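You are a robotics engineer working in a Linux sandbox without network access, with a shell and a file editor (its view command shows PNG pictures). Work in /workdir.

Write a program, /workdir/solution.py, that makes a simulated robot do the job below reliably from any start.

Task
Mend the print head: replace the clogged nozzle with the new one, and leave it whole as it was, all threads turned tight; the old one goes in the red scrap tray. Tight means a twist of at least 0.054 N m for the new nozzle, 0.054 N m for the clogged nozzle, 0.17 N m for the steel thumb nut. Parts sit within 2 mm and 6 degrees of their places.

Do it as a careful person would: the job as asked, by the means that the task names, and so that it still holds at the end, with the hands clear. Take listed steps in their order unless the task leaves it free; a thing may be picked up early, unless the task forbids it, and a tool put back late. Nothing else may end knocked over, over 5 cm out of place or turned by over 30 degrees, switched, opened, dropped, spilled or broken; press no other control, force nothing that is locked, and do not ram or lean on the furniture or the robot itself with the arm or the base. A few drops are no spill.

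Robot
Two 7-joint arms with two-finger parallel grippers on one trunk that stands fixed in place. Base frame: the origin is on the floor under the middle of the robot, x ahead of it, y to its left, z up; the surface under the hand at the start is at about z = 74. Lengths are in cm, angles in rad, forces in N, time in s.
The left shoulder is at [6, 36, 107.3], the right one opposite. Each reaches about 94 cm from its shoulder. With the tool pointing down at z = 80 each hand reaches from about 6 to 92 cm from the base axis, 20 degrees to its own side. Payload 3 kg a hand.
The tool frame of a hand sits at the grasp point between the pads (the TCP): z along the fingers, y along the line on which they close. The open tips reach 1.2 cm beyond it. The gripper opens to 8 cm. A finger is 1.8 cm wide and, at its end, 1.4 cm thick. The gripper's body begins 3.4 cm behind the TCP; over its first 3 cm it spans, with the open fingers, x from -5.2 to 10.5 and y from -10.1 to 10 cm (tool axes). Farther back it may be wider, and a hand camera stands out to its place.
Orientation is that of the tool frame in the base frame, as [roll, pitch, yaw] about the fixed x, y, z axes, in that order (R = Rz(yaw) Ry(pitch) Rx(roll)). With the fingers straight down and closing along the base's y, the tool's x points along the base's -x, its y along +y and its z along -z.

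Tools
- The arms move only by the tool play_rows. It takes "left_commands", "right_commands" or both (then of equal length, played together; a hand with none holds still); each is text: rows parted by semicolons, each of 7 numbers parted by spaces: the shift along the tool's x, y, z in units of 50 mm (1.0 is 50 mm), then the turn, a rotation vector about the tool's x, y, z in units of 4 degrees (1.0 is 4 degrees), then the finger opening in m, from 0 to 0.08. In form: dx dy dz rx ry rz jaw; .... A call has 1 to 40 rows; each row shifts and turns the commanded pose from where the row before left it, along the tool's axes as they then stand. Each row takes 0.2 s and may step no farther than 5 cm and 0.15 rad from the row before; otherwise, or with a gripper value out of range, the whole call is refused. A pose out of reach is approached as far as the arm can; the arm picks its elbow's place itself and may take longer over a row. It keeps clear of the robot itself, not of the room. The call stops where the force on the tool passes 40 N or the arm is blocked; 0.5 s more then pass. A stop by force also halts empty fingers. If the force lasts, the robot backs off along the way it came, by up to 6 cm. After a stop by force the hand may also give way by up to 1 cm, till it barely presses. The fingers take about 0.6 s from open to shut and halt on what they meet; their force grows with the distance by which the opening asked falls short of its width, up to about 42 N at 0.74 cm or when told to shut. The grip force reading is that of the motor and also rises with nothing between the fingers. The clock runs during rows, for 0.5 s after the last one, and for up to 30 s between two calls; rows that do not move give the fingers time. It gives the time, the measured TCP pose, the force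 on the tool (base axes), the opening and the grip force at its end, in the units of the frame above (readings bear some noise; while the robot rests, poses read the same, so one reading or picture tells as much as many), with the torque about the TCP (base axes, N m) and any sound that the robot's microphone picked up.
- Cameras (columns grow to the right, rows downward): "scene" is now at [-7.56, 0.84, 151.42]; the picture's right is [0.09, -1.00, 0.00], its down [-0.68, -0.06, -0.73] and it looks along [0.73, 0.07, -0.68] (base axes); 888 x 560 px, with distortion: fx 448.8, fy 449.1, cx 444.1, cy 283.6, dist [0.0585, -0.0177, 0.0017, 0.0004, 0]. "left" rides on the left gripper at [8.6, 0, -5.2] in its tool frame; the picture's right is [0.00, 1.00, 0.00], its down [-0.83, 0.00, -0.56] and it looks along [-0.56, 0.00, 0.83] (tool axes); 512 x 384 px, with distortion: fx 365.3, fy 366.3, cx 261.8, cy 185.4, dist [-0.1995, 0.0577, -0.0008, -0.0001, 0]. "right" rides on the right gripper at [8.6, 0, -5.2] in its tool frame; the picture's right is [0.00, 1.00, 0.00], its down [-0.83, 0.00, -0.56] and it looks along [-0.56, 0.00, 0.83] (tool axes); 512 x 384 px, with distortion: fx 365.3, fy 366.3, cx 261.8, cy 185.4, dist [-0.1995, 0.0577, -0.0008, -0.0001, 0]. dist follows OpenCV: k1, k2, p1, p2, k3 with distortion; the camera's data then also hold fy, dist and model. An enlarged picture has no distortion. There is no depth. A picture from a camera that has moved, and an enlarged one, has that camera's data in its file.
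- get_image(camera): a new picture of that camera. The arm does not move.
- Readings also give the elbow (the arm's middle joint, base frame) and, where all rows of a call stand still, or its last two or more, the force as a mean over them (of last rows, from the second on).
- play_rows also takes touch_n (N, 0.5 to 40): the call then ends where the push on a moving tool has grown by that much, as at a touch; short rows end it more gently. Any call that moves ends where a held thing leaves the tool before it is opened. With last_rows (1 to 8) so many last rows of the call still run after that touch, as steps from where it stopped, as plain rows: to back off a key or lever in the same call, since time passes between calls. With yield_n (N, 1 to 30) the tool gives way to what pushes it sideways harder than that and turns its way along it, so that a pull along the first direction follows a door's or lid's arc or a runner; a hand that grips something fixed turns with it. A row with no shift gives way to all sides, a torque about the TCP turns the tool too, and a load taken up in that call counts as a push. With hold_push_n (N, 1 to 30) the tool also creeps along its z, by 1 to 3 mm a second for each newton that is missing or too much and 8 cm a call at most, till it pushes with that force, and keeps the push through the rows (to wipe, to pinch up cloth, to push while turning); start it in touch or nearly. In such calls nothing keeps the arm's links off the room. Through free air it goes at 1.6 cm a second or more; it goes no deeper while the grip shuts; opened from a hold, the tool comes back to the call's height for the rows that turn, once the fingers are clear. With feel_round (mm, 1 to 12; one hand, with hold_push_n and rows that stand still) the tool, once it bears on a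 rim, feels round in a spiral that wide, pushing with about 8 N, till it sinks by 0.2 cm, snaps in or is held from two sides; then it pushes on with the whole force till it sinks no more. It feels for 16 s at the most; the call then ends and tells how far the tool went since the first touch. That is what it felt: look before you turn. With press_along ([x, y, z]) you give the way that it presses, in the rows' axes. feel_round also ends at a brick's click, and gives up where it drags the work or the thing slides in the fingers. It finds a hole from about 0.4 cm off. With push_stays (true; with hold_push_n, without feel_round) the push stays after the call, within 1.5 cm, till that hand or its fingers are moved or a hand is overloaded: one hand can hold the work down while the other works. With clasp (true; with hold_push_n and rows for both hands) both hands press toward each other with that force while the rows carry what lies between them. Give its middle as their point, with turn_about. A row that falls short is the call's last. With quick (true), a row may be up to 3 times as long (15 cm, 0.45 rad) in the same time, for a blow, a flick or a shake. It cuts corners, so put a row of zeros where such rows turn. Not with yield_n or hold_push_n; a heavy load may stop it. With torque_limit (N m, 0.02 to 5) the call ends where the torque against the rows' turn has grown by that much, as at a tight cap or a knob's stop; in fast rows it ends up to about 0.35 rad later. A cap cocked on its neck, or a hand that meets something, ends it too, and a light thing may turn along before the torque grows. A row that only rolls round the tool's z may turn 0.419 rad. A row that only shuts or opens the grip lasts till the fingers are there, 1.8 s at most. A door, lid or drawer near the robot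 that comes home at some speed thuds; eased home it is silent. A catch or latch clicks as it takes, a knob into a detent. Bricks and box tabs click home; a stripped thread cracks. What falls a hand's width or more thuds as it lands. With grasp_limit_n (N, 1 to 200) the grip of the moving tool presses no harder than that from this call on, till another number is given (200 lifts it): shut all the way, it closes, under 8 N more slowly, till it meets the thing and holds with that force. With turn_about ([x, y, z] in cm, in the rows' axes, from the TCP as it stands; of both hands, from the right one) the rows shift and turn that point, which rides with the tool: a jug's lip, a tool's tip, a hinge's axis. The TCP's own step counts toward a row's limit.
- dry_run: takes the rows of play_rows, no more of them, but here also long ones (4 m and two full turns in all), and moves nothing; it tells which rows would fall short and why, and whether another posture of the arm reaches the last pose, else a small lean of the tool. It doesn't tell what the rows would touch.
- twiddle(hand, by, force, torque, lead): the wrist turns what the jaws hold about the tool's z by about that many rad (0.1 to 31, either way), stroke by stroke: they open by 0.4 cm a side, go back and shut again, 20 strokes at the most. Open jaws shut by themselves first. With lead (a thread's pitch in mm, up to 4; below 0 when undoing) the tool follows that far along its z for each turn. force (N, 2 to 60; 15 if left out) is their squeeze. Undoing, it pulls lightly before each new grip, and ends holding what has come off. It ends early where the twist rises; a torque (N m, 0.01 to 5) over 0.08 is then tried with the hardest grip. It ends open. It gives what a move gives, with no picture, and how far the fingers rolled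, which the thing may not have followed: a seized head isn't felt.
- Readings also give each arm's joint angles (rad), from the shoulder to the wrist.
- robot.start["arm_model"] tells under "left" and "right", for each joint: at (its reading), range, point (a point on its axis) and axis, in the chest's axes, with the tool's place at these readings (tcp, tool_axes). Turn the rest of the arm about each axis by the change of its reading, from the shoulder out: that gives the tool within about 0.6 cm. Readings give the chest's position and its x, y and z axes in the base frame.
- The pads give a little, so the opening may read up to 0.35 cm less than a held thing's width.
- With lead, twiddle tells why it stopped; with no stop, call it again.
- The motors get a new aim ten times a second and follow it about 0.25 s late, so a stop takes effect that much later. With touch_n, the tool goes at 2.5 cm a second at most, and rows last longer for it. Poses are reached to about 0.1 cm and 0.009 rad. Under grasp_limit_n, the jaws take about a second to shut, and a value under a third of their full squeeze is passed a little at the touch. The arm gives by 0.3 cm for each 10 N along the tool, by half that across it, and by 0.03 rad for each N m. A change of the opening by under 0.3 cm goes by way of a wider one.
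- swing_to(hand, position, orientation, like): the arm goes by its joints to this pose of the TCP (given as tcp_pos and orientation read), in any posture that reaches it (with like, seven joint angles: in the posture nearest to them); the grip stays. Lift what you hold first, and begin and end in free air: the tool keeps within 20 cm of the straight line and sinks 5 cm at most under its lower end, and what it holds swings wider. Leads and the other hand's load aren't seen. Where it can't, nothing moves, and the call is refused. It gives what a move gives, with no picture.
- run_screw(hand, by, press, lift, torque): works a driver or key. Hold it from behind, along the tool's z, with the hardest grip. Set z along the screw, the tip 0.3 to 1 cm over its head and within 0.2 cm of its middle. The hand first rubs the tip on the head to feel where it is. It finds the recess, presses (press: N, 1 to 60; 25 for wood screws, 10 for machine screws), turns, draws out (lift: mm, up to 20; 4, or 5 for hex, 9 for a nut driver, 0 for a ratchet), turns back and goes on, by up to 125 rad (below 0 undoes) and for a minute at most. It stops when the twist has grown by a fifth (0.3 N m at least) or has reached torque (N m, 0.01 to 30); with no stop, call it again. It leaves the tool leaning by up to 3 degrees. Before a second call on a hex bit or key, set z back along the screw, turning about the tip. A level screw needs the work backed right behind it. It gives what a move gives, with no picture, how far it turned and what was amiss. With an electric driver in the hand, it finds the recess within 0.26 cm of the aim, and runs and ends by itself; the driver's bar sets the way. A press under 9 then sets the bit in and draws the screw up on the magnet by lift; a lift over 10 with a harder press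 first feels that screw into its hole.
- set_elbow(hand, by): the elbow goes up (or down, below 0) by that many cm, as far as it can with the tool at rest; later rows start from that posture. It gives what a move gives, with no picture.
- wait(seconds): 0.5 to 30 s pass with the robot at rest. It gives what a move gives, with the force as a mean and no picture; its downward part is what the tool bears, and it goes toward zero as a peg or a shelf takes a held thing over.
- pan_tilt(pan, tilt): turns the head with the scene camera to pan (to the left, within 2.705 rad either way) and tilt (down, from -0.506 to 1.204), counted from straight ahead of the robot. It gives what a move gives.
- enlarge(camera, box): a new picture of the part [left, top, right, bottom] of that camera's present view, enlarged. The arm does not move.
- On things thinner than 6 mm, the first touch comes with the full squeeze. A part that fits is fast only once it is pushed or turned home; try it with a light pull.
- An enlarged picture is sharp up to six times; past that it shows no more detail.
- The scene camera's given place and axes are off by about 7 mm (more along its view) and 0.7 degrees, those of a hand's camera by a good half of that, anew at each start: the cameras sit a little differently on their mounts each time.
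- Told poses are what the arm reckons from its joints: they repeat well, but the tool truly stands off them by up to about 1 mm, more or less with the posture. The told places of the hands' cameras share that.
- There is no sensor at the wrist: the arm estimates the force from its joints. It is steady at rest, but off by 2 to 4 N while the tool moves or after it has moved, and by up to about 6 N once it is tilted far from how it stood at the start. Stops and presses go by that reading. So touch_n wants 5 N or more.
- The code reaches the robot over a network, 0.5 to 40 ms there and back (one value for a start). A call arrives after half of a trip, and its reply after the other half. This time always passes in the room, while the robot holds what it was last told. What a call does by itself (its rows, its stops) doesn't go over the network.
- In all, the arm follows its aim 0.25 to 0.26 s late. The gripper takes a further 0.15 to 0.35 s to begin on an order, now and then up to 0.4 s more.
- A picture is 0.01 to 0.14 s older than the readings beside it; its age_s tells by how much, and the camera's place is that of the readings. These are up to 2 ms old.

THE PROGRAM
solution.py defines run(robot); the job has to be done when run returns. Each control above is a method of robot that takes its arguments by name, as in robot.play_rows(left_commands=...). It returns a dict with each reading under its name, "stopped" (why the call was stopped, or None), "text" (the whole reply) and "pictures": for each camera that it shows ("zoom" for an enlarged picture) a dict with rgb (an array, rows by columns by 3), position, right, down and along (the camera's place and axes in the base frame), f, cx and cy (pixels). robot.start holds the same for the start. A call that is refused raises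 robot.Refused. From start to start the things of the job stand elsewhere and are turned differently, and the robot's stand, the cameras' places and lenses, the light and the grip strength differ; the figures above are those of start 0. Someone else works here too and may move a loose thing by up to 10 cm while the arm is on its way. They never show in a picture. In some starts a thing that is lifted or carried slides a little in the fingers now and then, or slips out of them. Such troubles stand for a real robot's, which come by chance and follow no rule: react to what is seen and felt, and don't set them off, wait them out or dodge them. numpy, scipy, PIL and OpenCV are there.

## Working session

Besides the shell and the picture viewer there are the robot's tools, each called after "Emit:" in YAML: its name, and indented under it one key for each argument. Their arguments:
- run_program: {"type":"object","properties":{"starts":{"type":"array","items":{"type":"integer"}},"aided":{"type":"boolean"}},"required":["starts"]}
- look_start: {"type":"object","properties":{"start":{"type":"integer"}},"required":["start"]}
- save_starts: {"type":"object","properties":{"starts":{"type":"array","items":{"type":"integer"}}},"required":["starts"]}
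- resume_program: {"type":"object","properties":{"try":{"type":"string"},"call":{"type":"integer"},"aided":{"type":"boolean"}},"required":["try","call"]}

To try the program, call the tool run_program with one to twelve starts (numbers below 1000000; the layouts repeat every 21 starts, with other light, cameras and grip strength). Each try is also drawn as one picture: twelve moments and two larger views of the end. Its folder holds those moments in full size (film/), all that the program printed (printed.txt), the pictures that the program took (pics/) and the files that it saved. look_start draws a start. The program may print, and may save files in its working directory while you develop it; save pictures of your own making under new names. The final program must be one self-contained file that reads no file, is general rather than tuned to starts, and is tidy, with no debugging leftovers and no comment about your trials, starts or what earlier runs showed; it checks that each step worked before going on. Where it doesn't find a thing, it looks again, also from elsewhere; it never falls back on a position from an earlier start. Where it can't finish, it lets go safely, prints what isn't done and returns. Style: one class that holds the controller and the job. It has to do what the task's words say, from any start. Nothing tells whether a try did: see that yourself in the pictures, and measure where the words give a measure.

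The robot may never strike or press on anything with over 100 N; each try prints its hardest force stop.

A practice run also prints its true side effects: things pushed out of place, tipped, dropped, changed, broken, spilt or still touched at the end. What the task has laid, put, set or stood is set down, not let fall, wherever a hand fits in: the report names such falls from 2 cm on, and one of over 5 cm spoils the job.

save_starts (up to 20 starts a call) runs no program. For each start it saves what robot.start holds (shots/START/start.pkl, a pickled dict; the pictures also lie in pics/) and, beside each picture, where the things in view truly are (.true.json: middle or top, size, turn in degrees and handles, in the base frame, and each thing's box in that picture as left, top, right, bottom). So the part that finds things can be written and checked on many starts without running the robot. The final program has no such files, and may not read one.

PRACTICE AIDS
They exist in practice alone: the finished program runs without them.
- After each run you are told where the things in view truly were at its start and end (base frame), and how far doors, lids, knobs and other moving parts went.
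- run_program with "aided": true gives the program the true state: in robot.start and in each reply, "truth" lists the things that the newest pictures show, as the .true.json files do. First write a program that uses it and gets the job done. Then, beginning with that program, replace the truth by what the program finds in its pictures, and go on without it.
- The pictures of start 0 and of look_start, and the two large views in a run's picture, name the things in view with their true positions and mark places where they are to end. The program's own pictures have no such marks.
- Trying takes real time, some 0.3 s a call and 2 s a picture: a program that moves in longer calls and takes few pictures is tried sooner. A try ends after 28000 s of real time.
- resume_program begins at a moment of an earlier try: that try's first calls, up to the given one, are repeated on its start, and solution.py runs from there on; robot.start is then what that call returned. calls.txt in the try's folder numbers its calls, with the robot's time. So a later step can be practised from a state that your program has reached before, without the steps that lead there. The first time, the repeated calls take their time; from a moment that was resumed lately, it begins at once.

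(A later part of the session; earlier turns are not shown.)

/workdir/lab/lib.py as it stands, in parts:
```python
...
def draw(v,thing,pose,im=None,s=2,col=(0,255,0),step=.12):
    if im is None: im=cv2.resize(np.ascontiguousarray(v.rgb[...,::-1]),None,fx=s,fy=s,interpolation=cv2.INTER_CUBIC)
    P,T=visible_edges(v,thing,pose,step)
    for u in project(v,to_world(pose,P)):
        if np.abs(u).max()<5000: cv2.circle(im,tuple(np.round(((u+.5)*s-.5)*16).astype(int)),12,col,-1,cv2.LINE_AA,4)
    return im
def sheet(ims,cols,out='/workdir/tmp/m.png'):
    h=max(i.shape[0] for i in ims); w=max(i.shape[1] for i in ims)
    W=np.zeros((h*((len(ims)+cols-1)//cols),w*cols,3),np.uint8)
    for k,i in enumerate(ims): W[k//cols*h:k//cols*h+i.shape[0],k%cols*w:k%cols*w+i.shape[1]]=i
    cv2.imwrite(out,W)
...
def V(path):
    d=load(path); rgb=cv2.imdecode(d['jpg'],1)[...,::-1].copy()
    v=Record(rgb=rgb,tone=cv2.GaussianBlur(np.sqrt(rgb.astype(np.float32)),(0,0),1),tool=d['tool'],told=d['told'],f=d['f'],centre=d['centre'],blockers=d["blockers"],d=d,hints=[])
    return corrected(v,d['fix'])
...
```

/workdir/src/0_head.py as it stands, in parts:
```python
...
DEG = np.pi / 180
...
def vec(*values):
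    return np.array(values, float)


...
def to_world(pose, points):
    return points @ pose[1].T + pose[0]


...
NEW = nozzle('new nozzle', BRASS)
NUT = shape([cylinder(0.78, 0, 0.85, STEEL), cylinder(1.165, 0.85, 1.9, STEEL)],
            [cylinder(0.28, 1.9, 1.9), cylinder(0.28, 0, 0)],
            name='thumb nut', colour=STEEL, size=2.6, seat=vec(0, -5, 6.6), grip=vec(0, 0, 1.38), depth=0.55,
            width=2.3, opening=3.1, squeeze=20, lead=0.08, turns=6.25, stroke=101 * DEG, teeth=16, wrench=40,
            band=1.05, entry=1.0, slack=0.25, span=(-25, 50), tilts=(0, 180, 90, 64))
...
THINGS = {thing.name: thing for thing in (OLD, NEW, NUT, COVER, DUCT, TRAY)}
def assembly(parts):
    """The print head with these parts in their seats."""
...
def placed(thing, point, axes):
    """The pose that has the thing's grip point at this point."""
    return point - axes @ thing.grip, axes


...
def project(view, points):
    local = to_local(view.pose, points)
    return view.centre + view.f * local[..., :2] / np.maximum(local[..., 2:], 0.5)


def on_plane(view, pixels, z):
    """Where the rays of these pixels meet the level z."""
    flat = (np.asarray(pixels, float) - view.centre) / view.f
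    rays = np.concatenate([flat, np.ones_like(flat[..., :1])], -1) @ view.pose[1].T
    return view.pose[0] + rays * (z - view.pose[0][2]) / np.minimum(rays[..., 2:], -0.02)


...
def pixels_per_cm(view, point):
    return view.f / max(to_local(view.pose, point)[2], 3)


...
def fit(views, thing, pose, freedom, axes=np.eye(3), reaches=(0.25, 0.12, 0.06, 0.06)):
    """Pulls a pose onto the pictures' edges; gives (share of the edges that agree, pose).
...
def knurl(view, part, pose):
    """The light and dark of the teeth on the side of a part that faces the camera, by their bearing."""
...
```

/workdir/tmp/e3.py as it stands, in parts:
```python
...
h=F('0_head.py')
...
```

```bash
cd /workdir; awk '{ if ($(NF-6)+0 < 0.62 || $(NF-4)+0 > 0.4) print }' tmp/t38.txt; wc -l tmp/t38.txt; cat dev/lg.sh; dev/lg.sh runs/044_start108 6 190 | grep -v "knurl\|carry" | head -170
```

```text
040_start52 548 thumb nut old 0.07 new 0.08 err 6.3 cov 0.01 h 5.5
040_start52 575 thumb nut old 0.10 new 0.07 err 8.6 cov 0.00 h 7.8
040_start54 330 cooling duct old 0.53 new 0.53 err 0.1 cov 0.04 h 0.2
040_start54 468 thumb nut old 0.07 new -0.07 err 5.0 cov 0.00 h 9.0
040_start61 165 new nozzle old 0.12 new -0.03 err 7.1 cov 0.00 h 4.9
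040_start61 317 new nozzle old 0.00 new -0.05 err 5.3 cov 0.00 h 0.8
040_start64 317 thumb nut old 0.14 new 0.16 err 12.8 cov 0.41 h 1.8
040_start64 350 thumb nut old 0.13 new 0.15 err 29.1 cov 0.00 h 7.1
040_start64 362 thumb nut old 0.07 new 0.07 err 26.4 cov 0.12 h 1.5
040_start64 373 thumb nut old 0.11 new -0.18 err 27.8 cov 0.78 h -0.5
040_start64 377 thumb nut old 0.13 new -0.16 err 28.0 cov 0.84 h 0.2
040_start64 381 thumb nut old 0.20 new -0.05 err 27.9 cov 0.83 h -0.3
040_start64 385 thumb nut old 0.13 new -0.25 err 28.0 cov 0.90 h 0.2
040_start64 389 thumb nut old 0.20 new 0.02 err 25.1 cov 0.44 h -0.1
040_start64 402 thumb nut old 0.39 new 0.38 err 22.1 cov 0.00 h 0.3
040_start64 406 thumb nut old 0.26 new 0.26 err 22.0 cov 0.00 h 0.4
040_start64 410 thumb nut old 0.37 new 0.39 err 22.1 cov 0.00 h 0.3
040_start64 414 thumb nut old 0.26 new 0.24 err 22.0 cov 0.00 h 0.4
040_start64 426 thumb nut old 0.09 new 0.02 err 39.4 cov 0.00 h -0.1
040_start64 437 thumb nut old 0.13 new 0.14 err 34.9 cov 0.25 h -0.1
040_start64 461 thumb nut old 0.39 new 0.30 err 14.6 cov 0.00 h 0.5
040_start64 465 thumb nut old 0.27 new 0.38 err 14.7 cov 0.00 h 0.3
040_start64 469 thumb nut old 0.07 new 0.01 err 16.5 cov 0.00 h 0.1
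040_start64 473 thumb nut old 0.33 new 0.33 err 25.3 cov 0.17 h 0.1
040_start64 484 thumb nut old 0.37 new 0.35 err 30.5 cov 0.12 h 0.3
040_start64 488 thumb nut old 0.19 new 0.22 err 30.2 cov 0.05 h 0.9
040_start64 492 thumb nut old 0.36 new 0.39 err 30.0 cov 0.27 h -0.2
040_start64 496 thumb nut old 0.22 new 0.28 err 30.3 cov 0.07 h 0.7
040_start64 502 thumb nut old 0.27 new 0.27 err 34.9 cov 0.35 h -0.3
040_start64 506 thumb nut old 0.19 new 0.17 err 24.1 cov 0.00 h 0.5
040_start64 517 thumb nut old 0.19 new 0.16 err 31.1 cov 0.08 h 1.4
040_start64 521 thumb nut old 0.23 new 0.21 err 31.1 cov 0.07 h 1.5
040_start64 539 thumb nut old 0.16 new 0.16 err 34.9 cov 0.07 h 0.2
040_start64 543 thumb nut old 0.06 new 0.13 err 34.9 cov 0.25 h -0.1
040_start64 547 thumb nut old 0.17 new 0.16 err 39.8 cov 0.00 h 0.7
040_start65 318 thumb nut old 0.11 new 0.11 err 14.1 cov 0.00 h 7.0
040_start65 330 thumb nut old 0.58 new 0.47 err 16.6 cov 0.51 h 0.9
040_start65 334 thumb nut old 0.34 new 0.16 err 17.1 cov 0.23 h 1.7
040_start65 338 thumb nut old 0.29 new 0.36 err 11.4 cov 0.04 h 0.5
040_start65 342 thumb nut old 0.24 new 0.25 err 11.6 cov 0.12 h 0.4
042_start44 304 thumb nut old 0.17 new 0.08 err 12.5 cov 0.00 h 7.6
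042_start44 315 thumb nut old 0.34 new 0.34 err 9.8 cov 0.13 h 0.5
042_start44 319 thumb nut old 0.22 new 0.27 err 10.2 cov 0.14 h 0.2
042_start44 323 thumb nut old 0.38 new 0.38 err 9.9 cov 0.15 h 0.4
042_start44 327 thumb nut old 0.32 new 0.32 err 10.1 cov 0.31 h 0.1
042_start44 331 thumb nut old 0.40 new 0.39 err 9.9 cov 0.14 h 0.4
042_start44 335 thumb nut old 0.34 new 0.35 err 10.1 cov 0.33 h 0.1
042_start44 346 thumb nut old 0.46 new 0.49 err 9.9 cov 0.15 h 0.4
042_start44 350 thumb nut old 0.30 new 0.29 err 10.0 cov 0.34 h 0.1
042_start44 354 thumb nut old 0.46 new 0.44 err 9.9 cov 0.12 h 0.4
042_start44 358 thumb nut old 0.36 new 0.36 err 10.1 cov 0.33 h 0.1
042_start44 363 thumb nut old 0.15 new 0.10 err 19.8 cov 0.39 h 0.1
042_start44 367 thumb nut old 0.13 new 0.08 err 20.4 cov 0.35 h 0.2
042_start44 371 thumb nut old 0.23 new 0.21 err 10.2 cov 0.08 h 0.3
042_start52 115 thumb nut old 0.74 new 0.45 err 22.4 cov 0.76 h 1.2
042_start58 171 new nozzle old 0.08 new 0.06 err 5.0 cov 0.00 h 1.9
120 tmp/t38.txt
#!/bin/bash
# lg.sh dir [from-step] [width] [to-step]
grep -v "plan_makeshift\|glide settle\|set_jaw\|wind_back\|> lower\|> let_go\|> close_on\|glide let_go\|fit calibrate\|search calibrate\|search close_look\|> seen_seated\|choose face\|> examine\|< examine True\|> may_stay\|> check_load\|< check_load True\|< seen_seated True\|< close_on True\|follows\|fit tighten\|knurl\|  load \[\|fit check_head\|> pick_up\|< pick_up True\|< miss\|> set_in\|> press\|< drag\|choose plan_grasp 270\|carry\|scan .*\['0.[012]\|scan .* 0 \[\]" /workdir/runs/$1/log.txt | awk '!/^   #/ || /SLIP|heard|stopped|reach/' | sed -n "/^== ${2:-}/,/^== ${4:-99}/p" | sed "s/  */ /g; s/print head/head/; s/TRUE None//; s/\(lower -\?[0-9]*\.[0-9][0-9]\)[0-9e-]*/\1/; s/', '.*'\] TRUE/ TRUE/; s/new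 nozzle/NEW/; s/clogged nozzle/OLD/; s/thumb nut/NUT/; s/heater cover/COVER/; s/cooling duct/DUCT/; s/moved \[[^]]*\] //; s/ [0-9.]*s$//; s/axis \[[^]]*\] //; s/\([0-9]\.[0-9]\)[0-9]\([] ]\)/\1\2/g; s/\[ /[/g" | grep -v "< lower -\?0.0" | awk '/fit look/{ if (prev==$4) next; prev=$4 } {print}' | cut -c1-${3:-190}grep: /workdir/runs/runs/044_start108/log.txt: No such file or directory
```

```bash
cd /workdir; awk '{ if ($(NF-6)+0 < 0.75 && $(NF-4)+0 <= 0.4) print }' tmp/t38.txt; tail -22 tmp/t38.txt | grep start6[14]; dev/lg.sh 044_start108 6 170 | head -120
```

```text
040_start54 115 cooling duct old 0.71 new 0.71 err 0.1 cov 0.00 h 0.1
040_start54 281 cooling duct old 0.67 new 0.67 err 0.1 cov 0.00 h 0.1
040_start54 306 cooling duct old 0.68 new 0.68 err 0.1 cov 0.00 h 0.0
040_start54 330 cooling duct old 0.53 new 0.53 err 0.1 cov 0.04 h 0.2
040_start54 334 cooling duct old 0.62 new 0.62 err 0.1 cov 0.03 h 0.2
040_start54 358 cooling duct old 0.67 new 0.67 err 0.2 cov 0.00 h 0.1
040_start64 321 thumb nut old 0.73 new 0.74 err 0.2 cov 0.00 h 0.1
042_start44 109 cooling duct old 0.71 new 0.71 err 0.2 cov 0.00 h 0.0
== 6 put on the NEW #144 t344 real 638
 choose plan_grasp 9504 right [71.5 -13.8 77.5] yaw 70 pitch 0 roll 0 cost 0.0 room [1.0 2.3 2.7] spare 10.9
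 fit look NEW v147 0.8 [71.4 -13.8 76.0] yaw -90 tilt 0.0 TRUE ([71.4, -13.8, 76.0], 158.0, 0)
 search verify NEW 0.49
 fit look NEW v150 0.8 [71.5 -13.7 76.0] yaw -90 tilt 0.0 TRUE ([71.4, -13.8, 76.0], 158.0, 0)
 search verify NEW 0.42
 choose set_in 36 right [76.1 -3.9 82.7] yaw 70 pitch -1 roll 0 cost 0.0 room [1.0 7.5 3. ] spare 3.6
 fit check_load NEW v158 0.5 [76.2 -3.9 82.9] yaw -90 tilt 1.2 TRUE ([76.1, -4.0, 82.9], 158.0, 2)
 fit seen_seated NEW v165 0.9 [76.1 -3.9 80.7] yaw -90 tilt 0.2 TRUE ([76.0, -4.0, 80.8], 157.0, 0)
 < set_in True
 > tighten #165 t372 NEW
 fit seen_seated NEW v198 0.9 [76.0 -4.0 80.4] yaw -90 tilt 0.2 TRUE ([76.0, -4.0, 80.4], 157.0, 0)
 < tighten True
== 7 put on the COVER #198 t446 real 710
 choose plan_grasp 9432 right [68.1 -19.5 76.0] yaw 60 pitch 0 roll 0 cost 0.0 room [3. 0.8 1.5] spare 15.5
 fit look COVER v202 0.9 [68.1 -19.5 75.1] yaw -90 tilt 0.0 TRUE ([68.1, -19.5, 75.1], -90.0, 0)
 search verify COVER 0.84
 fit look COVER v205 1.0 [68.2 -19.5 75.1] yaw -90 tilt 0.0 TRUE ([68.1, -19.5, 75.1], -90.0, 0)
 search verify COVER 0.88
 choose set_in 36 right [76.0 -4.0 81.4] yaw 70 pitch -0 roll -0 cost 0.0 room [0.8 6.2 3. ] spare 3.5
 #211 t465 travel set_in [68.33, -19.46, 86.4] F [0.3, 0.2, 0.3] w 0.5 T 0.2 SLIP 
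 DROPPED #212 {'COVER': array([68.25, -19.59, 85.9])}
 < set_in False
 > find #212 t467 COVER
 scan COVER v215 1 ['0.6 [63.9 -22.8 75.1] yaw 90 tilt 180.0'] TRUE ([63.7, -22.7, 75.1], 9.0, 180)
 scan COVER v216 2 ['0.7 [63.8 -22.7 75.1] yaw 90 tilt 180.0 TRUE ([63.7, -22.7, 75.1], 9.0, 180)
 stance COVER [218, 220] 0.9 [63.7 -22.7 75.1] yaw 90 tilt 180.0 TRUE ([63.7, -22.7, 75.1], 9.0, 180)
 choose plan_grasp 7416 right [63.4 -22.6 75.6] yaw -20 pitch -30 roll 0 cost 11.4 room [3. 0.1 2.2] spare 26.2
 fit look COVER v224 0.9 [63.7 -22.7 75.1] yaw 90 tilt 180.0 TRUE ([63.7, -22.7, 75.1], 9.0, 180)
 search verify COVER 0.81
 fit look COVER v227 0.9 [63.8 -22.7 75.1] yaw 90 tilt 180.0 TRUE ([63.7, -22.7, 75.1], 9.0, 180)
 search verify COVER 0.84
 choose set_in 36 None
 < set_in False
 > park #235 t501
 choose best 10800 right [68.9 -19.0 75.8] yaw 140 pitch 50 roll 0 cost 15.8 room [1. 0.3 3. ] spare 19.1
 < lower -0.21
 < park False
 > find #240 t517 COVER
 scan COVER v243 1 ['0.6 [69.3 -19.2 75.2] yaw -130 tilt 90.0'] TRUE ([69.1, -19.2, 75.3], -130.0, 90)
 scan COVER v244 2 ['0.7 [69.2 -19.2 75.2] yaw -130 tilt 90.0 TRUE ([69.1, -19.2, 75.3], -130.0, 90)
 stance COVER [246, 248] 0.8 [69.2 -19.2 75.4] yaw -220 tilt 90.0 TRUE ([69.1, -19.2, 75.3], -130.0, 90)
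 choose plan_grasp 324 right [69.5 -19.5 75.9] yaw 140 pitch -20 roll 0 cost 3.5 room [1.6 0.4 1.0] spare 9.7
 choose plan_grasp 90 right [69.3 -19.3 76.0] yaw 140 pitch -25 roll 0 cost 3.3 room [1.6 0.5 1.0] spare 8.7
 fit look COVER v251 0.9 [69.1 -19.2 75.4 ] yaw -220 tilt 90.0 TRUE ([69.1, -19.2, 75.3], -130.0, 90)
 search verify COVER 0.74
 choose plan_grasp 90 right [69.2 -19.3 76.2 ] yaw 140 pitch -30 roll 0 cost 3.3 room [1.8 0.6 0.8] spare 7.5
 fit look COVER v254 0.9 [69.1 -19.1 75.4 ] yaw -221 tilt 90.0 TRUE ([69.1, -19.2, 75.3], -130.0, 90)
 search verify COVER 0.82
 choose set_in 36 right [75.6 -3.3 80.7] yaw 120 pitch 60 roll 0 cost 4.2 room [-0.0 4.4 3. ] spare 1.5
 < set_in False
 > park #262 t548
 choose best 14400 right [68.8 -18.9 75.7] yaw 140 pitch 42 roll 0 cost 6.9 room [1.1 0.2 3. ] spare 19.1
 < park False
 > find #266 t562 COVER
 scan COVER v269 1 ['0.7 [69.3 -19.2 75.1] yaw -90 tilt 0.0'] TRUE ([69.2, -19.2, 75.1], -63.0, 0)
 scan COVER v270 2 ['0.8 [69.3 -19.3 75.1] yaw -90 tilt 0.0 TRUE ([69.2, -19.2, 75.1], -63.0, 0)
 stance COVER [272, 274] 0.8 [69.3 -19.2 75.3 ] yaw -90 tilt 0.0 TRUE ([69.2, -19.2, 75.1], -63.0, 0)
 choose plan_grasp 9432 right [69.3 -19.2 76.1] yaw 60 pitch 0 roll 0 cost 0.0 room [3. 0.9 1.8] spare 14.3
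 fit look COVER v277 0.9 [69.2 -19.3 75.3 ] yaw -90 tilt 0.0 TRUE ([69.2, -19.2, 75.1], -63.0, 0)
 search verify COVER 0.79
 fit look COVER v280 0.8 [69.2 -19.4 75.3 ] yaw -90 tilt 0.0 TRUE ([69.2, -19.2, 75.1], -63.0, 0)
 search verify COVER 0.76
 choose set_in 36 right [76.0 -4.0 81.5] yaw 70 pitch -0 roll 0 cost 0.0 room [0.8 6.2 3. ] spare 3.6
 fit check_load COVER v288 0.9 [76.2 -3.8 84.0] yaw -85 tilt 0.7 TRUE ([76.1, -3.9, 84.1], -59.0, 0)
 #293 t605 glide lower [75.97, -4.18, 81.5] F [-0.4, -1.1, 0.9] w 2.5 T 0.1 TOUCH {'heard': 'snap'}
 fit seen_seated COVER v296 0.8 [76.1 -3.9 80.6] yaw -90 tilt 0.9 TRUE ([76.0, -4.0, 80.7], -61.0, 0)
 < set_in True
== 8 put on the DUCT #296 t608 real 876
 choose plan_grasp 292 right [63.7 6.0 76.0] yaw 90 pitch 0 roll 0 cost 0.0 room [2.9 0.8 3. ] spare 8.4
 choose plan_grasp 90 right [63.7 6.0 76.0] yaw 90 pitch 0 roll 0 cost 0.0 room [2.9 0.8 3. ] spare 8.4
 fit look DUCT v299 0.9 [63.7 5.4 75.0] yaw -90 tilt 0.0 TRUE ([63.7, 5.4, 75.0], -89.0, 0)
 search verify DUCT 0.71
 choose plan_grasp 90 right [63.7 6.2 76.0] yaw 90 pitch 0 roll 0 cost 0.0 room [2.9 0.8 3. ] spare 8.3
 fit look DUCT v302 0.7 [63.7 5.3 75.0] yaw -90 tilt 0.0 TRUE ([63.7, 5.4, 75.0], -89.0, 0)
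 search verify DUCT 0.71
 choose set_in 1 right [76.6 -3.9 82.2] yaw 90 pitch -0 roll -0 cost 0.0 room [1.5 7. 3. ] spare 3.0
 fit check_load DUCT v312 0.6 [76.6 -4.8 84.0] yaw -90 tilt 1.8 TRUE ([76.6, -4.7, 84.0], -90.0, 0)
 < lower 1.64
 choose set_in 1 right [76.5 -3.9 82.1] yaw 89 pitch -2 roll 0 cost 0.0 room [1.5 6.9 3. ] spare 3.3
 fit check_load DUCT v320 0.5 [76.5 -4.8 83.9] yaw -90 tilt 0.9 TRUE ([76.5, -4.6, 83.8], -90.0, 2)
 < lower 0.46
 #326 t646 press f [76.47, -4.14, 82.3] F [1.3, 2.3, 2.4] w 5.0 T 0.1 stopped in row 2 (right hand): it sank and bears again, or is held from two sides; the commanded pos
 fit seen_seated DUCT v329 0.8 [76.5 -4.7 81.1] yaw -90 tilt 1.2 TRUE ([76.5, -4.8, 81.2], -91.0, 0)
 < set_in True
== 9 put on the NUT #329 t648 real 912
 choose plan_grasp 8856 right [65.1 -4.6 75.9] yaw 40 pitch 0 roll 0 cost 0.0 room [1.4 0.7 3. ] spare 12.8
 fit look NUT v332 0.9 [65.1 -4.6 74.9] yaw -90 tilt 0.0 TRUE ([65.1, -4.5, 74.9], -34.0, 0)
 search verify NUT 0.53
 fit look NUT v335 0.8 [65.2 -4.5 74.9] yaw -90 tilt 0.0 TRUE ([65.1, -4.5, 74.9], -34.0, 0)
 search verify NUT 0.51
 choose set_in 36 right [76.1 -8.9 83.1] yaw 60 pitch -0 roll 0 cost 0.0 room [1.2 7.8 3. ] spare 5.5
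 fit check_load NUT v345 0.8 [76.2 -9. 82.9] yaw -70 tilt 0.2 TRUE ([76.1, -9.1, 83.0], -15.0, 1)
 #350 t676 press f [76.03, -8.96, 83.1] F [1.2, 1.0, 1.6] w 2.2 T 0.2 stopped in row 2 (right hand): it sank and bears again, or is held from two sides; the commanded pos
 fit seen_seated NUT v353 0.8 [76.0 -9.0 82.0] yaw -90 tilt 0.6 TRUE ([76.0, -9.0, 82.0], -15.0, 0)
 < set_in True
 > tighten #353 t680 NUT
 fit seen_seated NUT v419 0.8 [76.0 -9. 81.4] yaw -90 tilt 0.1 TRUE ([76.0, -9.0, 81.5], -45.0, 0)
 < tighten True
== 10 check the head #419 t813 real 1030
 fit seen_seated DUCT v421 0.9 [76.5 -4.8 81.1] yaw -90 tilt 0.4 TRUE ([76.5, -4.8, 81.2], -91.0, 0)
== 11 clear the hands #421 t817 real 1033
```

```bash
cd /workdir; cat > dev/margins.py <<'EOF'
import re,glob,sys,collections,numpy as np
S=collections.defaultdict(list)
for d in sorted(sum((glob.glob('runs/'+a) for a in sys.argv[1:]),[])):
    try: t=open(d+'/log.txt').read()
    except: continue
    for who,name,v,s in re.findall(r'fit (\w+) (.*?) v(\d+) ([\d.]+)',t): S[who,name].append((float(s),d[5:8]+'/'+d[14:]+':'+v))
    for who,name,s in re.findall(r'search (\w+) (.*?) ([\d.]+)\n',t): S['s_'+who,name].append((float(s),d[5:8]+'/'+d[14:]))
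    for name,v,s in re.findall(r'stance (.*?) \[\d+, (\d+)\] ([-\d.]+)',t): S['stance',name].append((float(s),d[5:8]+'/'+d[14:]+':'+v))
    for s in re.findall(r'knurl ([\d.]+)',t): S['knurl',''].append((float(s),d[5:8]+'/'+d[14:]))
for k in sorted(S):
    v=sorted(S[k]); print(k,len(v),'med %.2f'%v[len(v)//2][0],v[:4])
EOF
python3 dev/margins.py '044*'; for s in 102 105 106 109 110; do echo "--- $s"; dev/lg.sh 044_start$s 0 170 | grep -A7 "> find" | head -12; done
```

```text
('calibrate', 'print head') 96 med 0.86 [(0.71, '044/107:9'), (0.76, '044/109:10'), (0.76, '044/110:19'), (0.77, '044/102:11')]
('check_head', 'print head') 123 med 0.81 [(0.54, '044/101:230'), (0.57, '044/107:156'), (0.58, '044/104:177'), (0.61, '044/101:105')]
('check_load', 'cooling duct') 14 med 0.89 [(0.55, '044/108:320'), (0.61, '044/108:312'), (0.64, '044/101:253'), (0.74, '044/102:244')]
('check_load', 'heater cover') 12 med 0.93 [(0.58, '044/101:230'), (0.58, '044/103:222'), (0.9, '044/105:218'), (0.9, '044/111:213')]
('check_load', 'new nozzle') 13 med 0.86 [(0.57, '044/108:158'), (0.62, '044/104:167'), (0.72, '044/102:165'), (0.73, '044/110:158')]
('check_load', 'thumb nut') 12 med 0.85 [(0.65, '044/101:282'), (0.77, '044/102:281'), (0.79, '044/104:263'), (0.81, '044/106:286')]
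('find_head', 'print head') 12 med 0.83 [(0.65, '044/111:4'), (0.71, '044/102:4'), (0.73, '044/103:4'), (0.77, '044/106:4')]
('knurl', '') 151 med 0.04 [(0.003, '044/111'), (0.005, '044/111'), (0.006, '044/111'), (0.007, '044/109')]
('look', 'cooling duct') 52 med 0.94 [(0.13, '044/105:229'), (0.13, '044/105:229'), (0.58, '044/109:228'), (0.69, '044/108:302')]
('look', 'heater cover') 64 med 0.99 [(0.04, '044/110:206'), (0.14, '044/110:206'), (0.42, '044/106:210'), (0.5, '044/101:221')]
('look', 'new nozzle') 48 med 0.89 [(0.79, '044/101:155'), (0.8, '044/107:148'), (0.8, '044/107:148'), (0.81, '044/101:155')]
('look', 'scrap tray') 24 med 0.59 [(0.43, '044/110:141'), (0.44, '044/103:145'), (0.44, '044/106:146'), (0.48, '044/100:142')]
('look', 'thumb nut') 58 med 0.84 [(0.0, '044/102:258'), (0.0, '044/102:258'), (0.0, '044/109:247'), (0.06, '044/109:247')]
('s_calibrate', 'print head') 96 med 0.29 [(0.13, '044/103'), (0.14, '044/102'), (0.15, '044/102'), (0.16, '044/106')]
('s_close_look', 'cooling duct') 26 med 0.71 [(0.02, '044/105'), (0.63, '044/109'), (0.67, '044/108'), (0.67, '044/110')]
('s_close_look', 'heater cover') 32 med 0.86 [(0.07, '044/110'), (0.75, '044/108'), (0.77, '044/108'), (0.78, '044/108')]
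('s_close_look', 'new nozzle') 24 med 0.49 [(0.34, '044/111'), (0.38, '044/104'), (0.41, '044/108'), (0.44, '044/107')]
('s_close_look', 'scrap tray') 12 med 0.58 [(0.41, '044/106'), (0.45, '044/101'), (0.46, '044/102'), (0.51, '044/105')]
('s_close_look', 'thumb nut') 29 med 0.51 [(0.02, '044/102'), (0.03, '044/109'), (0.41, '044/109'), (0.43, '044/110')]
('s_find_head', 'print head') 12 med 0.44 [(0.4, '044/105'), (0.4, '044/109'), (0.42, '044/106'), (0.42, '044/111')]
('s_verify', 'cooling duct') 25 med 0.73 [(0.69, '044/110'), (0.7, '044/109'), (0.71, '044/101'), (0.71, '044/107')]
('s_verify', 'heater cover') 31 med 0.86 [(0.74, '044/108'), (0.76, '044/108'), (0.79, '044/108'), (0.81, '044/108')]
('s_verify', 'new nozzle') 24 med 0.49 [(0.35, '044/111'), (0.39, '044/104'), (0.42, '044/108'), (0.44, '044/100')]
('s_verify', 'scrap tray') 12 med 0.56 [(0.4, '044/106'), (0.44, '044/102'), (0.45, '044/101'), (0.53, '044/105')]
('s_verify', 'thumb nut') 27 med 0.51 [(0.42, '044/109'), (0.42, '044/110'), (0.46, '044/107'), (0.47, '044/102')]
('seen_seated', 'cooling duct') 24 med 0.95 [(0.85, '044/111:243'), (0.86, '044/108:329'), (0.87, '044/100:246'), (0.87, '044/101:356')]
('seen_seated', 'heater cover') 12 med 0.93 [(0.77, '044/101:237'), (0.84, '044/110:235'), (0.88, '044/100:225'), (0.88, '044/103:229')]
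('seen_seated', 'new nozzle') 24 med 0.91 [(0.71, '044/101:168'), (0.82, '044/106:173'), (0.83, '044/100:167'), (0.83, '044/109:201')]
('seen_seated', 'thumb nut') 24 med 0.84 [(0.75, '044/101:354'), (0.76, '044/105:280'), (0.79, '044/100:269'), (0.79, '044/105:345')]
('stance', 'cooling duct') 1 med 0.93 [(0.93, '044/105:237')]
('stance', 'heater cover') 4 med 0.97 [(0.83, '044/108:274'), (0.88, '044/108:248'), (0.97, '044/110:214'), (0.98, '044/108:220')]
('stance', 'new nozzle') 12 med 0.86 [(0.77, '044/107:33'), (0.78, '044/101:32'), (0.83, '044/109:33'), (0.83, '044/110:32')]
('stance', 'thumb nut') 3 med 0.87 [(0.86, '044/109:255'), (0.87, '044/102:266'), (0.89, '044/106:274')]
('tighten', 'new nozzle') 76 med 0.66 [(0.48, '044/106:190'), (0.49, '044/101:195'), (0.49, '044/110:183'), (0.51, '044/107:190')]
('tighten', 'thumb nut') 75 med 0.84 [(0.56, '044/101:346'), (0.59, '044/101:343'), (0.6, '044/101:340'), (0.7, '044/101:337')]
--- 102
 > find #258 t519 NUT
 scan NUT v261 45 ['0.5 [61.5 1.8 75.0] yaw -90 tilt 0.0 TRUE ([61.4, 1.8, 74.9], -12.0, 0)
 scan NUT v262 5 ['0.4 [61.6 1.8 75.0] yaw -90 tilt 0.0 TRUE ([61.4, 1.8, 74.9], -12.0, 0)
 stance NUT [264, 266] 0.8 [61.6 1.7 75.0] yaw -90 tilt 0.0 TRUE ([61.4, 1.8, 74.9], -12.0, 0)
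 choose plan_grasp 8856 left [61.6 1.7 76. ] yaw -80 pitch 0 roll 0 cost 0.0 room [3. 0.7 3. ] spare 14.4
 fit look NUT v269 0.8 [61.6 1.8 75.0] yaw -90 tilt 0.0 TRUE ([61.4, 1.8, 74.9], -12.0, 0)
 search verify NUT 0.47
 fit look NUT v272 0.8 [61.6 1.7 75.0] yaw -90 tilt 0.0 TRUE ([61.4, 1.8, 74.9], -12.0, 0)
--- 105
 > find #229 t496 DUCT
 scan DUCT v232 1 ['0.6 [63.3 7.5 75.0] yaw -80 tilt 0.0'] TRUE ([63.2, 7.7, 75.0], -81.0, 0)
 scan DUCT v233 2 ['0.7 [63.3 7.5 75.0] yaw -80 tilt 0.0 TRUE ([63.2, 7.7, 75.0], -81.0, 0)
 stance DUCT [235, 237] 0.9 [63.2 7.6 74.9] yaw -81 tilt 0.0 TRUE ([63.2, 7.7, 75.0], -81.0, 0)
 choose plan_grasp 292 right [63.1 8.4 75.9] yaw 99 pitch 0 roll 0 cost 0.0 room [1.9 0.7 3. ] spare 7.5
 choose plan_grasp 90 right [63.1 8.4 75.9] yaw 99 pitch 0 roll 0 cost 0.0 room [1.9 0.7 3. ] spare 7.5
 fit look DUCT v240 0.9 [63.2 7.6 74.9] yaw -81 tilt 0.0 TRUE ([63.2, 7.7, 75.0], -81.0, 0)
 search verify DUCT 0.74
--- 106
 > find #262 t521 NUT
 scan NUT v265 45 ['0.4 [71.7 -7.3 75.1] yaw 30 tilt 64.0 TRUE ([71.1, -6.5, 74.9], -68.0, 0)
 scan NUT v266 4 ['0.4 [71.1 -6.6 75. ] yaw -90 tilt 0.0 TRUE ([71.1, -6.5, 74.9], -68.0, 0)
 scan NUT v268 11 ['0.3 [79.4 0.4 75.2] yaw -170 tilt 90.0 TRUE ([71.1, -6.5, 74.9], -68.0, 0)
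 stance NUT [272, 274] 0.8 [71.1 -6.6 75.0] yaw -90 tilt 0.0 TRUE ([71.1, -6.5, 74.9], -68.0, 0)
 choose plan_grasp 8856 left [71.1 -6.6 76. ] yaw -80 pitch 0 roll 0 cost 0.0 room [2.5 0.7 1.6 ] spare 2.0
 fit look NUT v277 0.9 [71.1 -6.6 75.0] yaw -90 tilt 0.0 TRUE ([71.1, -6.5, 74.9], -68.0, 0)
 search verify NUT 0.55
--- 109
 > find #247 t493 NUT
 scan NUT v250 45 ['0.6 [65.0 -3.4 74.8] yaw -90 tilt 0.0 TRUE ([65.0, -3.5, 74.9], -11.0, 0)
 scan NUT v251 4 ['0.5 [64.9 -3.3 74.8] yaw -90 tilt 0.0 TRUE ([65.0, -3.5, 74.9], -11.0, 0)
 stance NUT [253, 255] 0.8 [65.0 -3.4 74.8] yaw -90 tilt 0.0 TRUE ([65.0, -3.5, 74.9], -11.0, 0)
 choose plan_grasp 8856 right [65.0 -3.4 75.8] yaw 50 pitch 0 roll 0 cost 0.0 room [2.3 0.6 3. ] spare 12.3
 fit look NUT v258 0.8 [65.0 -3.4 74.8] yaw -90 tilt 0.0 TRUE ([65.0, -3.5, 74.9], -11.0, 0)
 search verify NUT 0.48
 fit look NUT v261 0.7 [65.0 -3.4 74.8] yaw -90 tilt 0.0 TRUE ([65.0, -3.5, 74.9], -11.0, 0)
--- 110
 > find #206 t435 COVER
 scan COVER v209 1 ['0.8 [36.7 -16.9 75.2] yaw -90 tilt 0.0'] TRUE ([36.8, -17.1, 75.1], -40.0, 0)
 scan COVER v210 2 ['0.8 [36.8 -17.0 75.2] yaw -90 tilt 0.0 TRUE ([36.8, -17.1, 75.1], -40.0, 0)
 stance COVER [212, 214] 0.9 [36.7 -17.0 75.2] yaw -90 tilt 0.0 TRUE ([36.8, -17.1, 75.1], -40.0, 0)
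 choose plan_grasp 9432 right [36.7 -17.0 76.1 ] yaw 80 pitch 0 roll 0 cost 0.0 room [3. 0.8 3. ] spare 42.6
 fit look COVER v217 0.9 [36.7 -17.1 75.2] yaw -90 tilt 0.0 TRUE ([36.8, -17.1, 75.1], -40.0, 0)
 search verify COVER 0.82
 fit look COVER v220 0.9 [36.7 -17.0 75.2] yaw -90 tilt 0.0 TRUE ([36.8, -17.1, 75.1], -40.0, 0)
```

```bash
cd /workdir; for s in 111 109 101; do echo $s $(grep "knurl\|< tighten" runs/044_start$s/log.txt | awk '{print $2,$3 ";"}'); done; grep -l "stroke" runs/*/log.txt | tail -5; ls -d runs/* | awk -F_ '{print $1}' | uniq -c | tr '\n' ' '
```

```text
111 0.008 -58; 0.038 41; 0.033 -25; 0.036 -7; 0.049 37; 0.036 33; tighten True; 0.016 -54; 0.026 -165; 0.003 31; 0.006 151; 0.005 10; 0.009 -25; 0.011 -37; tighten True;
109 0.060 71; 0.034 -39; 0.007 -101; 0.022 -32; 0.020 -2; 0.021 -52; tighten True; 0.033 -166; 0.036 -58; 0.044 -110; 0.038 -109; 0.036 -115; 0.036 -115; tighten True;
101 0.072 -14; 0.058 80; 0.051 -9; 0.029 -36; 0.050 -133; 0.052 -36; 0.068 -165; 0.022 -56; 0.042 -5; 0.069 22; tighten True; 0.155 40; 0.191 -135; 0.177 171; 0.178 165; 0.162 150; 0.168 146; tighten True;
runs/024_start4/log.txt
runs/024_start6/log.txt
runs/024_start8/log.txt
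runs/024_start9/log.txt
runs/039_start44/log.txt
      1 runs/003       1 runs/004       1 runs/006       1 runs/007       1 runs/008       1 runs/009       1 runs/010       1 runs/011       1 runs/012       1 runs/013       1 runs/014       1 runs/015       1 runs/016       1 runs/017      12 runs/018       1 runs/019       1 runs/020       8 runs/021       4 runs/022       2 runs/023       8 runs/024      10 runs/025       1 runs/026       1 runs/027       8 runs/028      10 runs/029       1 runs/030       1 runs/031      10 runs/032       1 runs/033       1 runs/034       1 runs/035       1 runs/036       1 runs/037       1 runs/038      10 runs/039      10 runs/040       1 runs/041      10 runs/042       1 runs/043      12 runs/044 
```

```bash
cd /workdir; cat > lab/t39.py <<'EOF'
exec(open('/workdir/lab/lib.py').read())
import re
for d in sorted(sum((glob.glob('runs/'+a) for a in sys.argv[1:]),[])):
    log=open(d+'/log.txt').read()
    for part in (NEW,NUT):
        ids=re.findall(r'fit tighten %s v(\d+)'%part.name,log); A=[];B=[]; first=None
        for n in ids:
            v=V(f'{d}/view_{n}.pkl'); h=v.d['head']; seat=(to_world(h,part.seat),h[1])
            p=fit([v],part,seat,(0.1,0.1,0,0,0,0))[1]; first=first or p
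            A.append(knurl(v,part,p)); B.append(knurl(v,part,first))
        f=lambda A:' '.join('%4.0f'%(np.angle(b/a)/DEG) for a,b in zip(A,A[1:]))
        print(d[5:],part.name[:3],'fit',f(A),'| fixed',f(B),'| amp %.3f'%np.median(np.abs(B)))
EOF
python3 lab/t39.py '044*'
```

```text
044_start100 new fit  166 -128  106   -9   28 | fixed -154 -130  -98  171   96 | amp 0.027
044_start100 thu fit -161  -47   14   -1  -90    6   32 | fixed -161 -117  130 -133   -9   27   40 | amp 0.012
044_start101 new fit   94  -89  -27  -97   97 -129  109   51   27 | fixed   67  -29   32  -99   82  154   61  157  101 | amp 0.067
044_start101 thu fit -175  -54   -6  -15   -5 | fixed  154  -50   13   13  -54 | amp 0.166
044_start102 new fit  110 -128  -91  -44   30 | fixed   80 -159 -107  -32   19 | amp 0.087
044_start102 thu fit  168  -40   -1  -19   -4 | fixed -154  -52    3  -32   19 | amp 0.203
044_start103 new fit  114  164 -143    8  -10 | fixed  126 -180  178    1  -12 | amp 0.039
044_start103 thu fit   66   46  -63   10  -27 | fixed   60   70  -82   14  -22 | amp 0.030
044_start104 new fit   32 -177  139    5    4 | fixed  108  133  119   53   36 | amp 0.031
044_start104 thu fit -158    6   -8    0  -17 | fixed -178   46  -66   96 -105 | amp 0.161
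044_start105 new fit -148 -158  163   -7  -14 | fixed -163 -107   83   26  -21 | amp 0.046
044_start105 thu fit  131  -40   -4    0   -8 | fixed  152  -61    9  -11   18 | amp 0.037
044_start106 new fit -166  172  -78   -3    5 | fixed -178  168  -77  -61   64 | amp 0.068
044_start106 thu fit  165  -44   -8   -0   -7 | fixed  -98  -72  -51   42  -15 | amp 0.185
044_start107 new fit -177  157  170    5   -2 | fixed -131  154 -175  -77   72 | amp 0.065
044_start107 thu fit -145  -67  -41    2   -4 | fixed -122  -70  -41    9  -18 | amp 0.057
044_start108 new fit -172  171 -177    2    4 | fixed -140 -140  126   78 -126 | amp 0.063
044_start108 thu fit   96  -12  -20  -19   -8 | fixed   77  -71   65  -29   -2 | amp 0.021
044_start109 new fit -110  -61   68   30  -50 | fixed  -48  118 -158   41    4 | amp 0.032
044_start109 thu fit  108  -53    1   -6   -0 | fixed  117  -66   -5    3    5 | amp 0.037
044_start110 new fit  -42   30  -78    4    2 | fixed  -52   33  -65  -14    4 | amp 0.023
044_start110 thu fit -160  106   -9  -15  -23 | fixed -157  118  -19  -16   -2 | amp 0.108
044_start111 new fit   99  -67   19   44   -4 | fixed   76  -44   68  -43  -33 | amp 0.035
044_start111 thu fit -110 -164  120 -141  -35  -11 | fixed -144  175   79  -77  -13  -13 | amp 0.011
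```

```bash
cd /workdir; cat > lab/t39.py <<'EOF'
exec(open('/workdir/lab/lib.py').read())
import re
ims=[]
def register(v,v0,p0,part):
    # image shift of v against v0 round the part
    c=to_world(p0,part.grip); u0=project(v0,c); u=project(v,c); s=pixels_per_cm(v0,c)
    w,h=int(4.2*s),int(3*s); m=int(0.25*s)
    a=cv2.getRectSubPix(v0.tone.mean(-1).astype(np.float32),(w,h),tuple(map(float,u0))); b=cv2.getRectSubPix(v.tone.mean(-1).astype(np.float32),(w+2*m,h+2*m),tuple(map(float,u)))
    r=cv2.matchTemplate(b,a,cv2.TM_CCOEFF_NORMED); k=np.unravel_index(r.argmax(),r.shape)
    return placed(part,on_plane(v,u+vec(k[1]-m,k[0]-m),c[2]),p0[1])
for d in sorted(sum((glob.glob('runs/'+a) for a in sys.argv[1:]),[])):
    log=open(d+'/log.txt').read()
    for part in (NEW,NUT):
        ids=re.findall(r'fit tighten %s v(\d+)'%part.name,log); A=[];B=[];C=[]; first=None
        for n in ids:
            v=V(f'{d}/view_{n}.pkl'); h=v.d['head']; seat=(to_world(h,part.seat),h[1])
            p=fit([v],part,seat,(0.1,0.1,0,0,0,0))[1]; first=first or (v,p)
            q=fit([v],assembly([THINGS[k] for k in v.d['mounted']]),h,(0.1,0.1,0,0,0,0))[1]
            A.append(knurl(v,part,p)); B.append(knurl(v,part,(to_world(q,part.seat),q[1]))); C.append(knurl(v,part,register(v,*first,part)))
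        if d[-3:] in('101','111','109'): ims.append(draw(v,part,p,s=1))
        f=lambda A:' '.join('%4.0f'%(np.angle(b/a)/DEG) for a,b in zip(A,A[1:]))
        print(d[14:],part.name[:3],'fit',f(A),'| all',f(B),'| reg',f(C),'| amp %.3f'%np.median(np.abs(C)))
sheet(ims,3)
EOF
python3 lab/t39.py '044*'
```

```text
100 new fit  166 -128  106   -9   28 | all  148 -146  113    9    9 | reg  128 -129   73   26    2 | amp 0.041
100 thu fit -161  -47   14   -1  -90    6   32 | all -133   -1  -27  -28  -59   -3   20 | reg   81   69   47 -119   -6   50  -14 | amp 0.014
101 new fit   94  -89  -27  -97   97 -129  109   51   27 | all   78  -55  -18 -126  117 -136   30  122   44 | reg   71  -47  -27  -16   -4 -150  137   45   17 | amp 0.041
101 thu fit -175  -54   -6  -15   -5 | all  175  -43   -6  -22   -7 | reg  137  -25  -55  -19  -29 | amp 0.149
102 new fit  110 -128  -91  -44   30 | all  161 -169  -88  -41   70 | reg -177  157  -84  -71   71 | amp 0.082
102 thu fit  168  -40   -1  -19   -4 | all -180  -45   -4  -19   -5 | reg -137 -110  -81   11  -16 | amp 0.151
103 new fit  114  164 -143    8  -10 | all  128 -168 -166   -2    0 | reg  153  179  128    2  -23 | amp 0.027
103 thu fit   66   46  -63   10  -27 | all   76   48  -63   -3  -16 | reg   94   48  -79  -30    6 | amp 0.033
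104 new fit   32 -177  139    5    4 | all  170 -167  149    9    4 | reg  -23 -131   64   71   10 | amp 0.060
104 thu fit -158    6   -8    0  -17 | all  166   25  -24    0   -1 | reg -138   23  -60   12  -19 | amp 0.171
105 new fit -148 -158  163   -7  -14 | all  171 -143  157   -5  -14 | reg  161 -153  123    1  -14 | amp 0.058
105 thu fit  131  -40   -4    0   -8 | all  123  -40   -3   -1  -10 | reg  135  -46  -15   19  -15 | amp 0.039
106 new fit -166  172  -78   -3    5 | all  179  170  -89   -7    1 | reg -178  138  -37  -63   53 | amp 0.068
106 thu fit  165  -44   -8   -0   -7 | all -155  -52  -21   15   -5 | reg -141   32  -56  -58   27 | amp 0.182
107 new fit -177  157  170    5   -2 | all -157  150  179   -1    1 | reg -146  149  169  -17   28 | amp 0.064
107 thu fit -145  -67  -41    2   -4 | all -141  -83   -3  -23   -9 | reg -160  -80   19  -16  -30 | amp 0.056
108 new fit -172  171 -177    2    4 | all -168 -173  172   -9   13 | reg -141  125 -129  -23    8 | amp 0.059
108 thu fit   96  -12  -20  -19   -8 | all   97  -40    7  -22   -5 | reg  109  -13  -30  -23    2 | amp 0.017
109 new fit -110  -61   68   30  -50 | all -121  -29   42   32  -50 | reg  162   29  -55   42    1 | amp 0.029
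109 thu fit  108  -53    1   -6   -0 | all  116  -69    6   -3   -2 | reg  109  -55   19  -20   -6 | amp 0.038
110 new fit  -42   30  -78    4    2 | all  -31   21  -63    3    2 | reg  -55   38  -50    0   -2 | amp 0.034
110 thu fit -160  106   -9  -15  -23 | all  167  133  -32   -7  -33 | reg -165  145  -75    4  -26 | amp 0.116
111 new fit   99  -67   19   44   -4 | all  112  -92    7   67  -14 | reg   45   20   20  -10  -35 | amp 0.032
111 thu fit -110 -164  120 -141  -35  -11 | all -131 -177   80  -97  -24  -12 | reg -179 -165   15  -14   -6  -16 | amp 0.016
```

View /workdir/tmp/m.png

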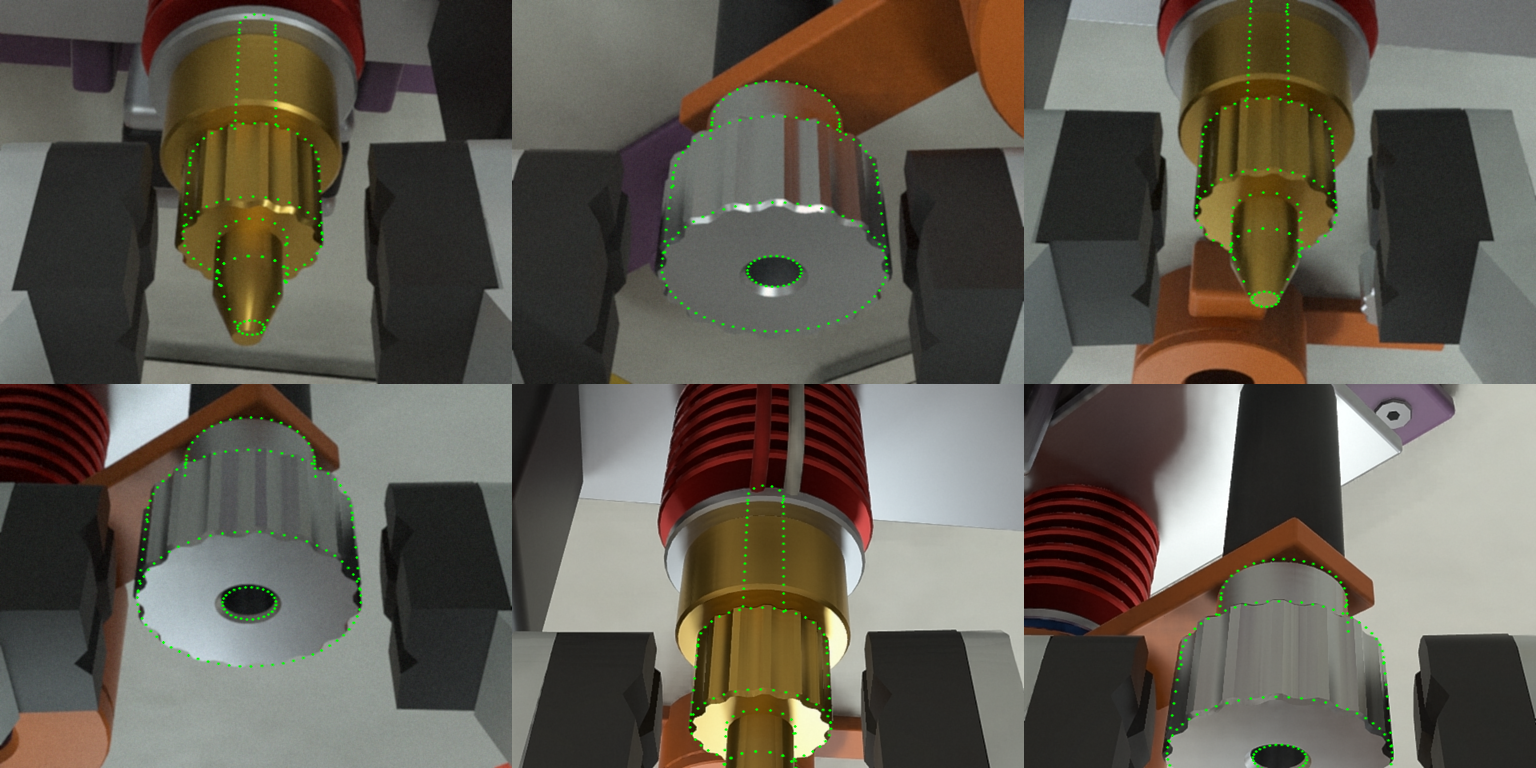

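```bash
cd /workdir; grep -n "stroke" runs/039_start44/log.txt | head -3; python3 dev/build.py verbose until=7 resume=runs/044_start101:6
```

```text
432:   #437 t899 stroke tighten [75.99, -13.99, 82.57] F [0.7, -1.2, 1.0] w 2.26 T 0.25 stopped in row 5 (right hand): the force on the tool passed its limit at 40 N (the readings are from after the stop); the commanded pose is now the measured one 
resume at call 149
```

Emit:
resume_program:
  try: "044_start101"
  call: 149
  aided: true

```text
start 101: the program ran to its end; ended at 456 s after 57 calls; force stops 0; side effects: none; picture: runs/045_start101/film.png
truly, at the start (base frame, cm): cooling duct middle [76.4, 10.2, 81.2], turned -90.0 degrees; new nozzle middle [85.9, 28.2, 76.0], turned 59.0 degrees; silicone heater cover middle [76.0, 11.0, 80.7], turned -90.0 degrees; steel thumb nut middle [76.0, 6.0, 81.5], turned -90.0 degrees; red scrap tray top [77.0, 26.5, 74.4], turned -90.0 degrees; red scrap tray middle [77.0, 26.5, 75.2], turned -90.0 degrees; printed plant pot middle [65.0, -19.0, 76.4], turned -90.0 degrees; printed impeller middle [65.0, -28.0, 75.3], turned -70.0 degrees
truly, at the end (base frame, cm): cooling duct middle [61.9, 9.8, 75.0], turned -90.0 degrees; new nozzle middle [76.0, 11.0, 80.4], turned 57.0 degrees; silicone heater cover middle [66.4, 19.5, 75.1], turned -90.0 degrees; steel thumb nut middle [72.4, -1.5, 74.9], turned -82.0 degrees; clogged nozzle middle [76.4, 27.6, 75.1], turned -31.0 degrees; red scrap tray top [77.0, 26.5, 74.4], turned -90.0 degrees; red scrap tray middle [77.0, 26.5, 75.2], turned -90.0 degrees; leaflet middle [102.7, 14.8, 87.3], turned -95.0 degrees; printed plant pot middle [65.0, -19.0, 76.4], turned -90.0 degrees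; label feeder middle [86.1, -22.4, 77.7], turned -45.0 degrees; shipping label middle [84.2, -24.3, 81.5], turned -45.0 degrees; printed impeller middle [65.0, -28.0, 75.3], turned -70.0 degrees; small shipping carton left bottom flap middle [64.5, -43.0, 74.8], turned to 0.0 degrees (shut 90.0, open 0.0)
truly, parts that move: small shipping carton left bottom flap turns from 90 (shut) to 0 (open) degrees: 0 at the start, 0 to 0 on the way, 0 at the end; small shipping carton front bottom flap turns from 90 (shut) to 0 (open) degrees: 0 at the start, 0 to 0 on the way, 0 at the end; small shipping carton left wall turns from 90 (shut) to 0 (open) degrees: 2 at the start, 2 to 2 on the way, 2 at the end; small shipping carton left top flap turns from 90 (shut) to 0 (open) degrees: 0 at the start, 0 to 0 on the way, 0 at the end
{'setins': 1}
done #206 t456 real 61
```

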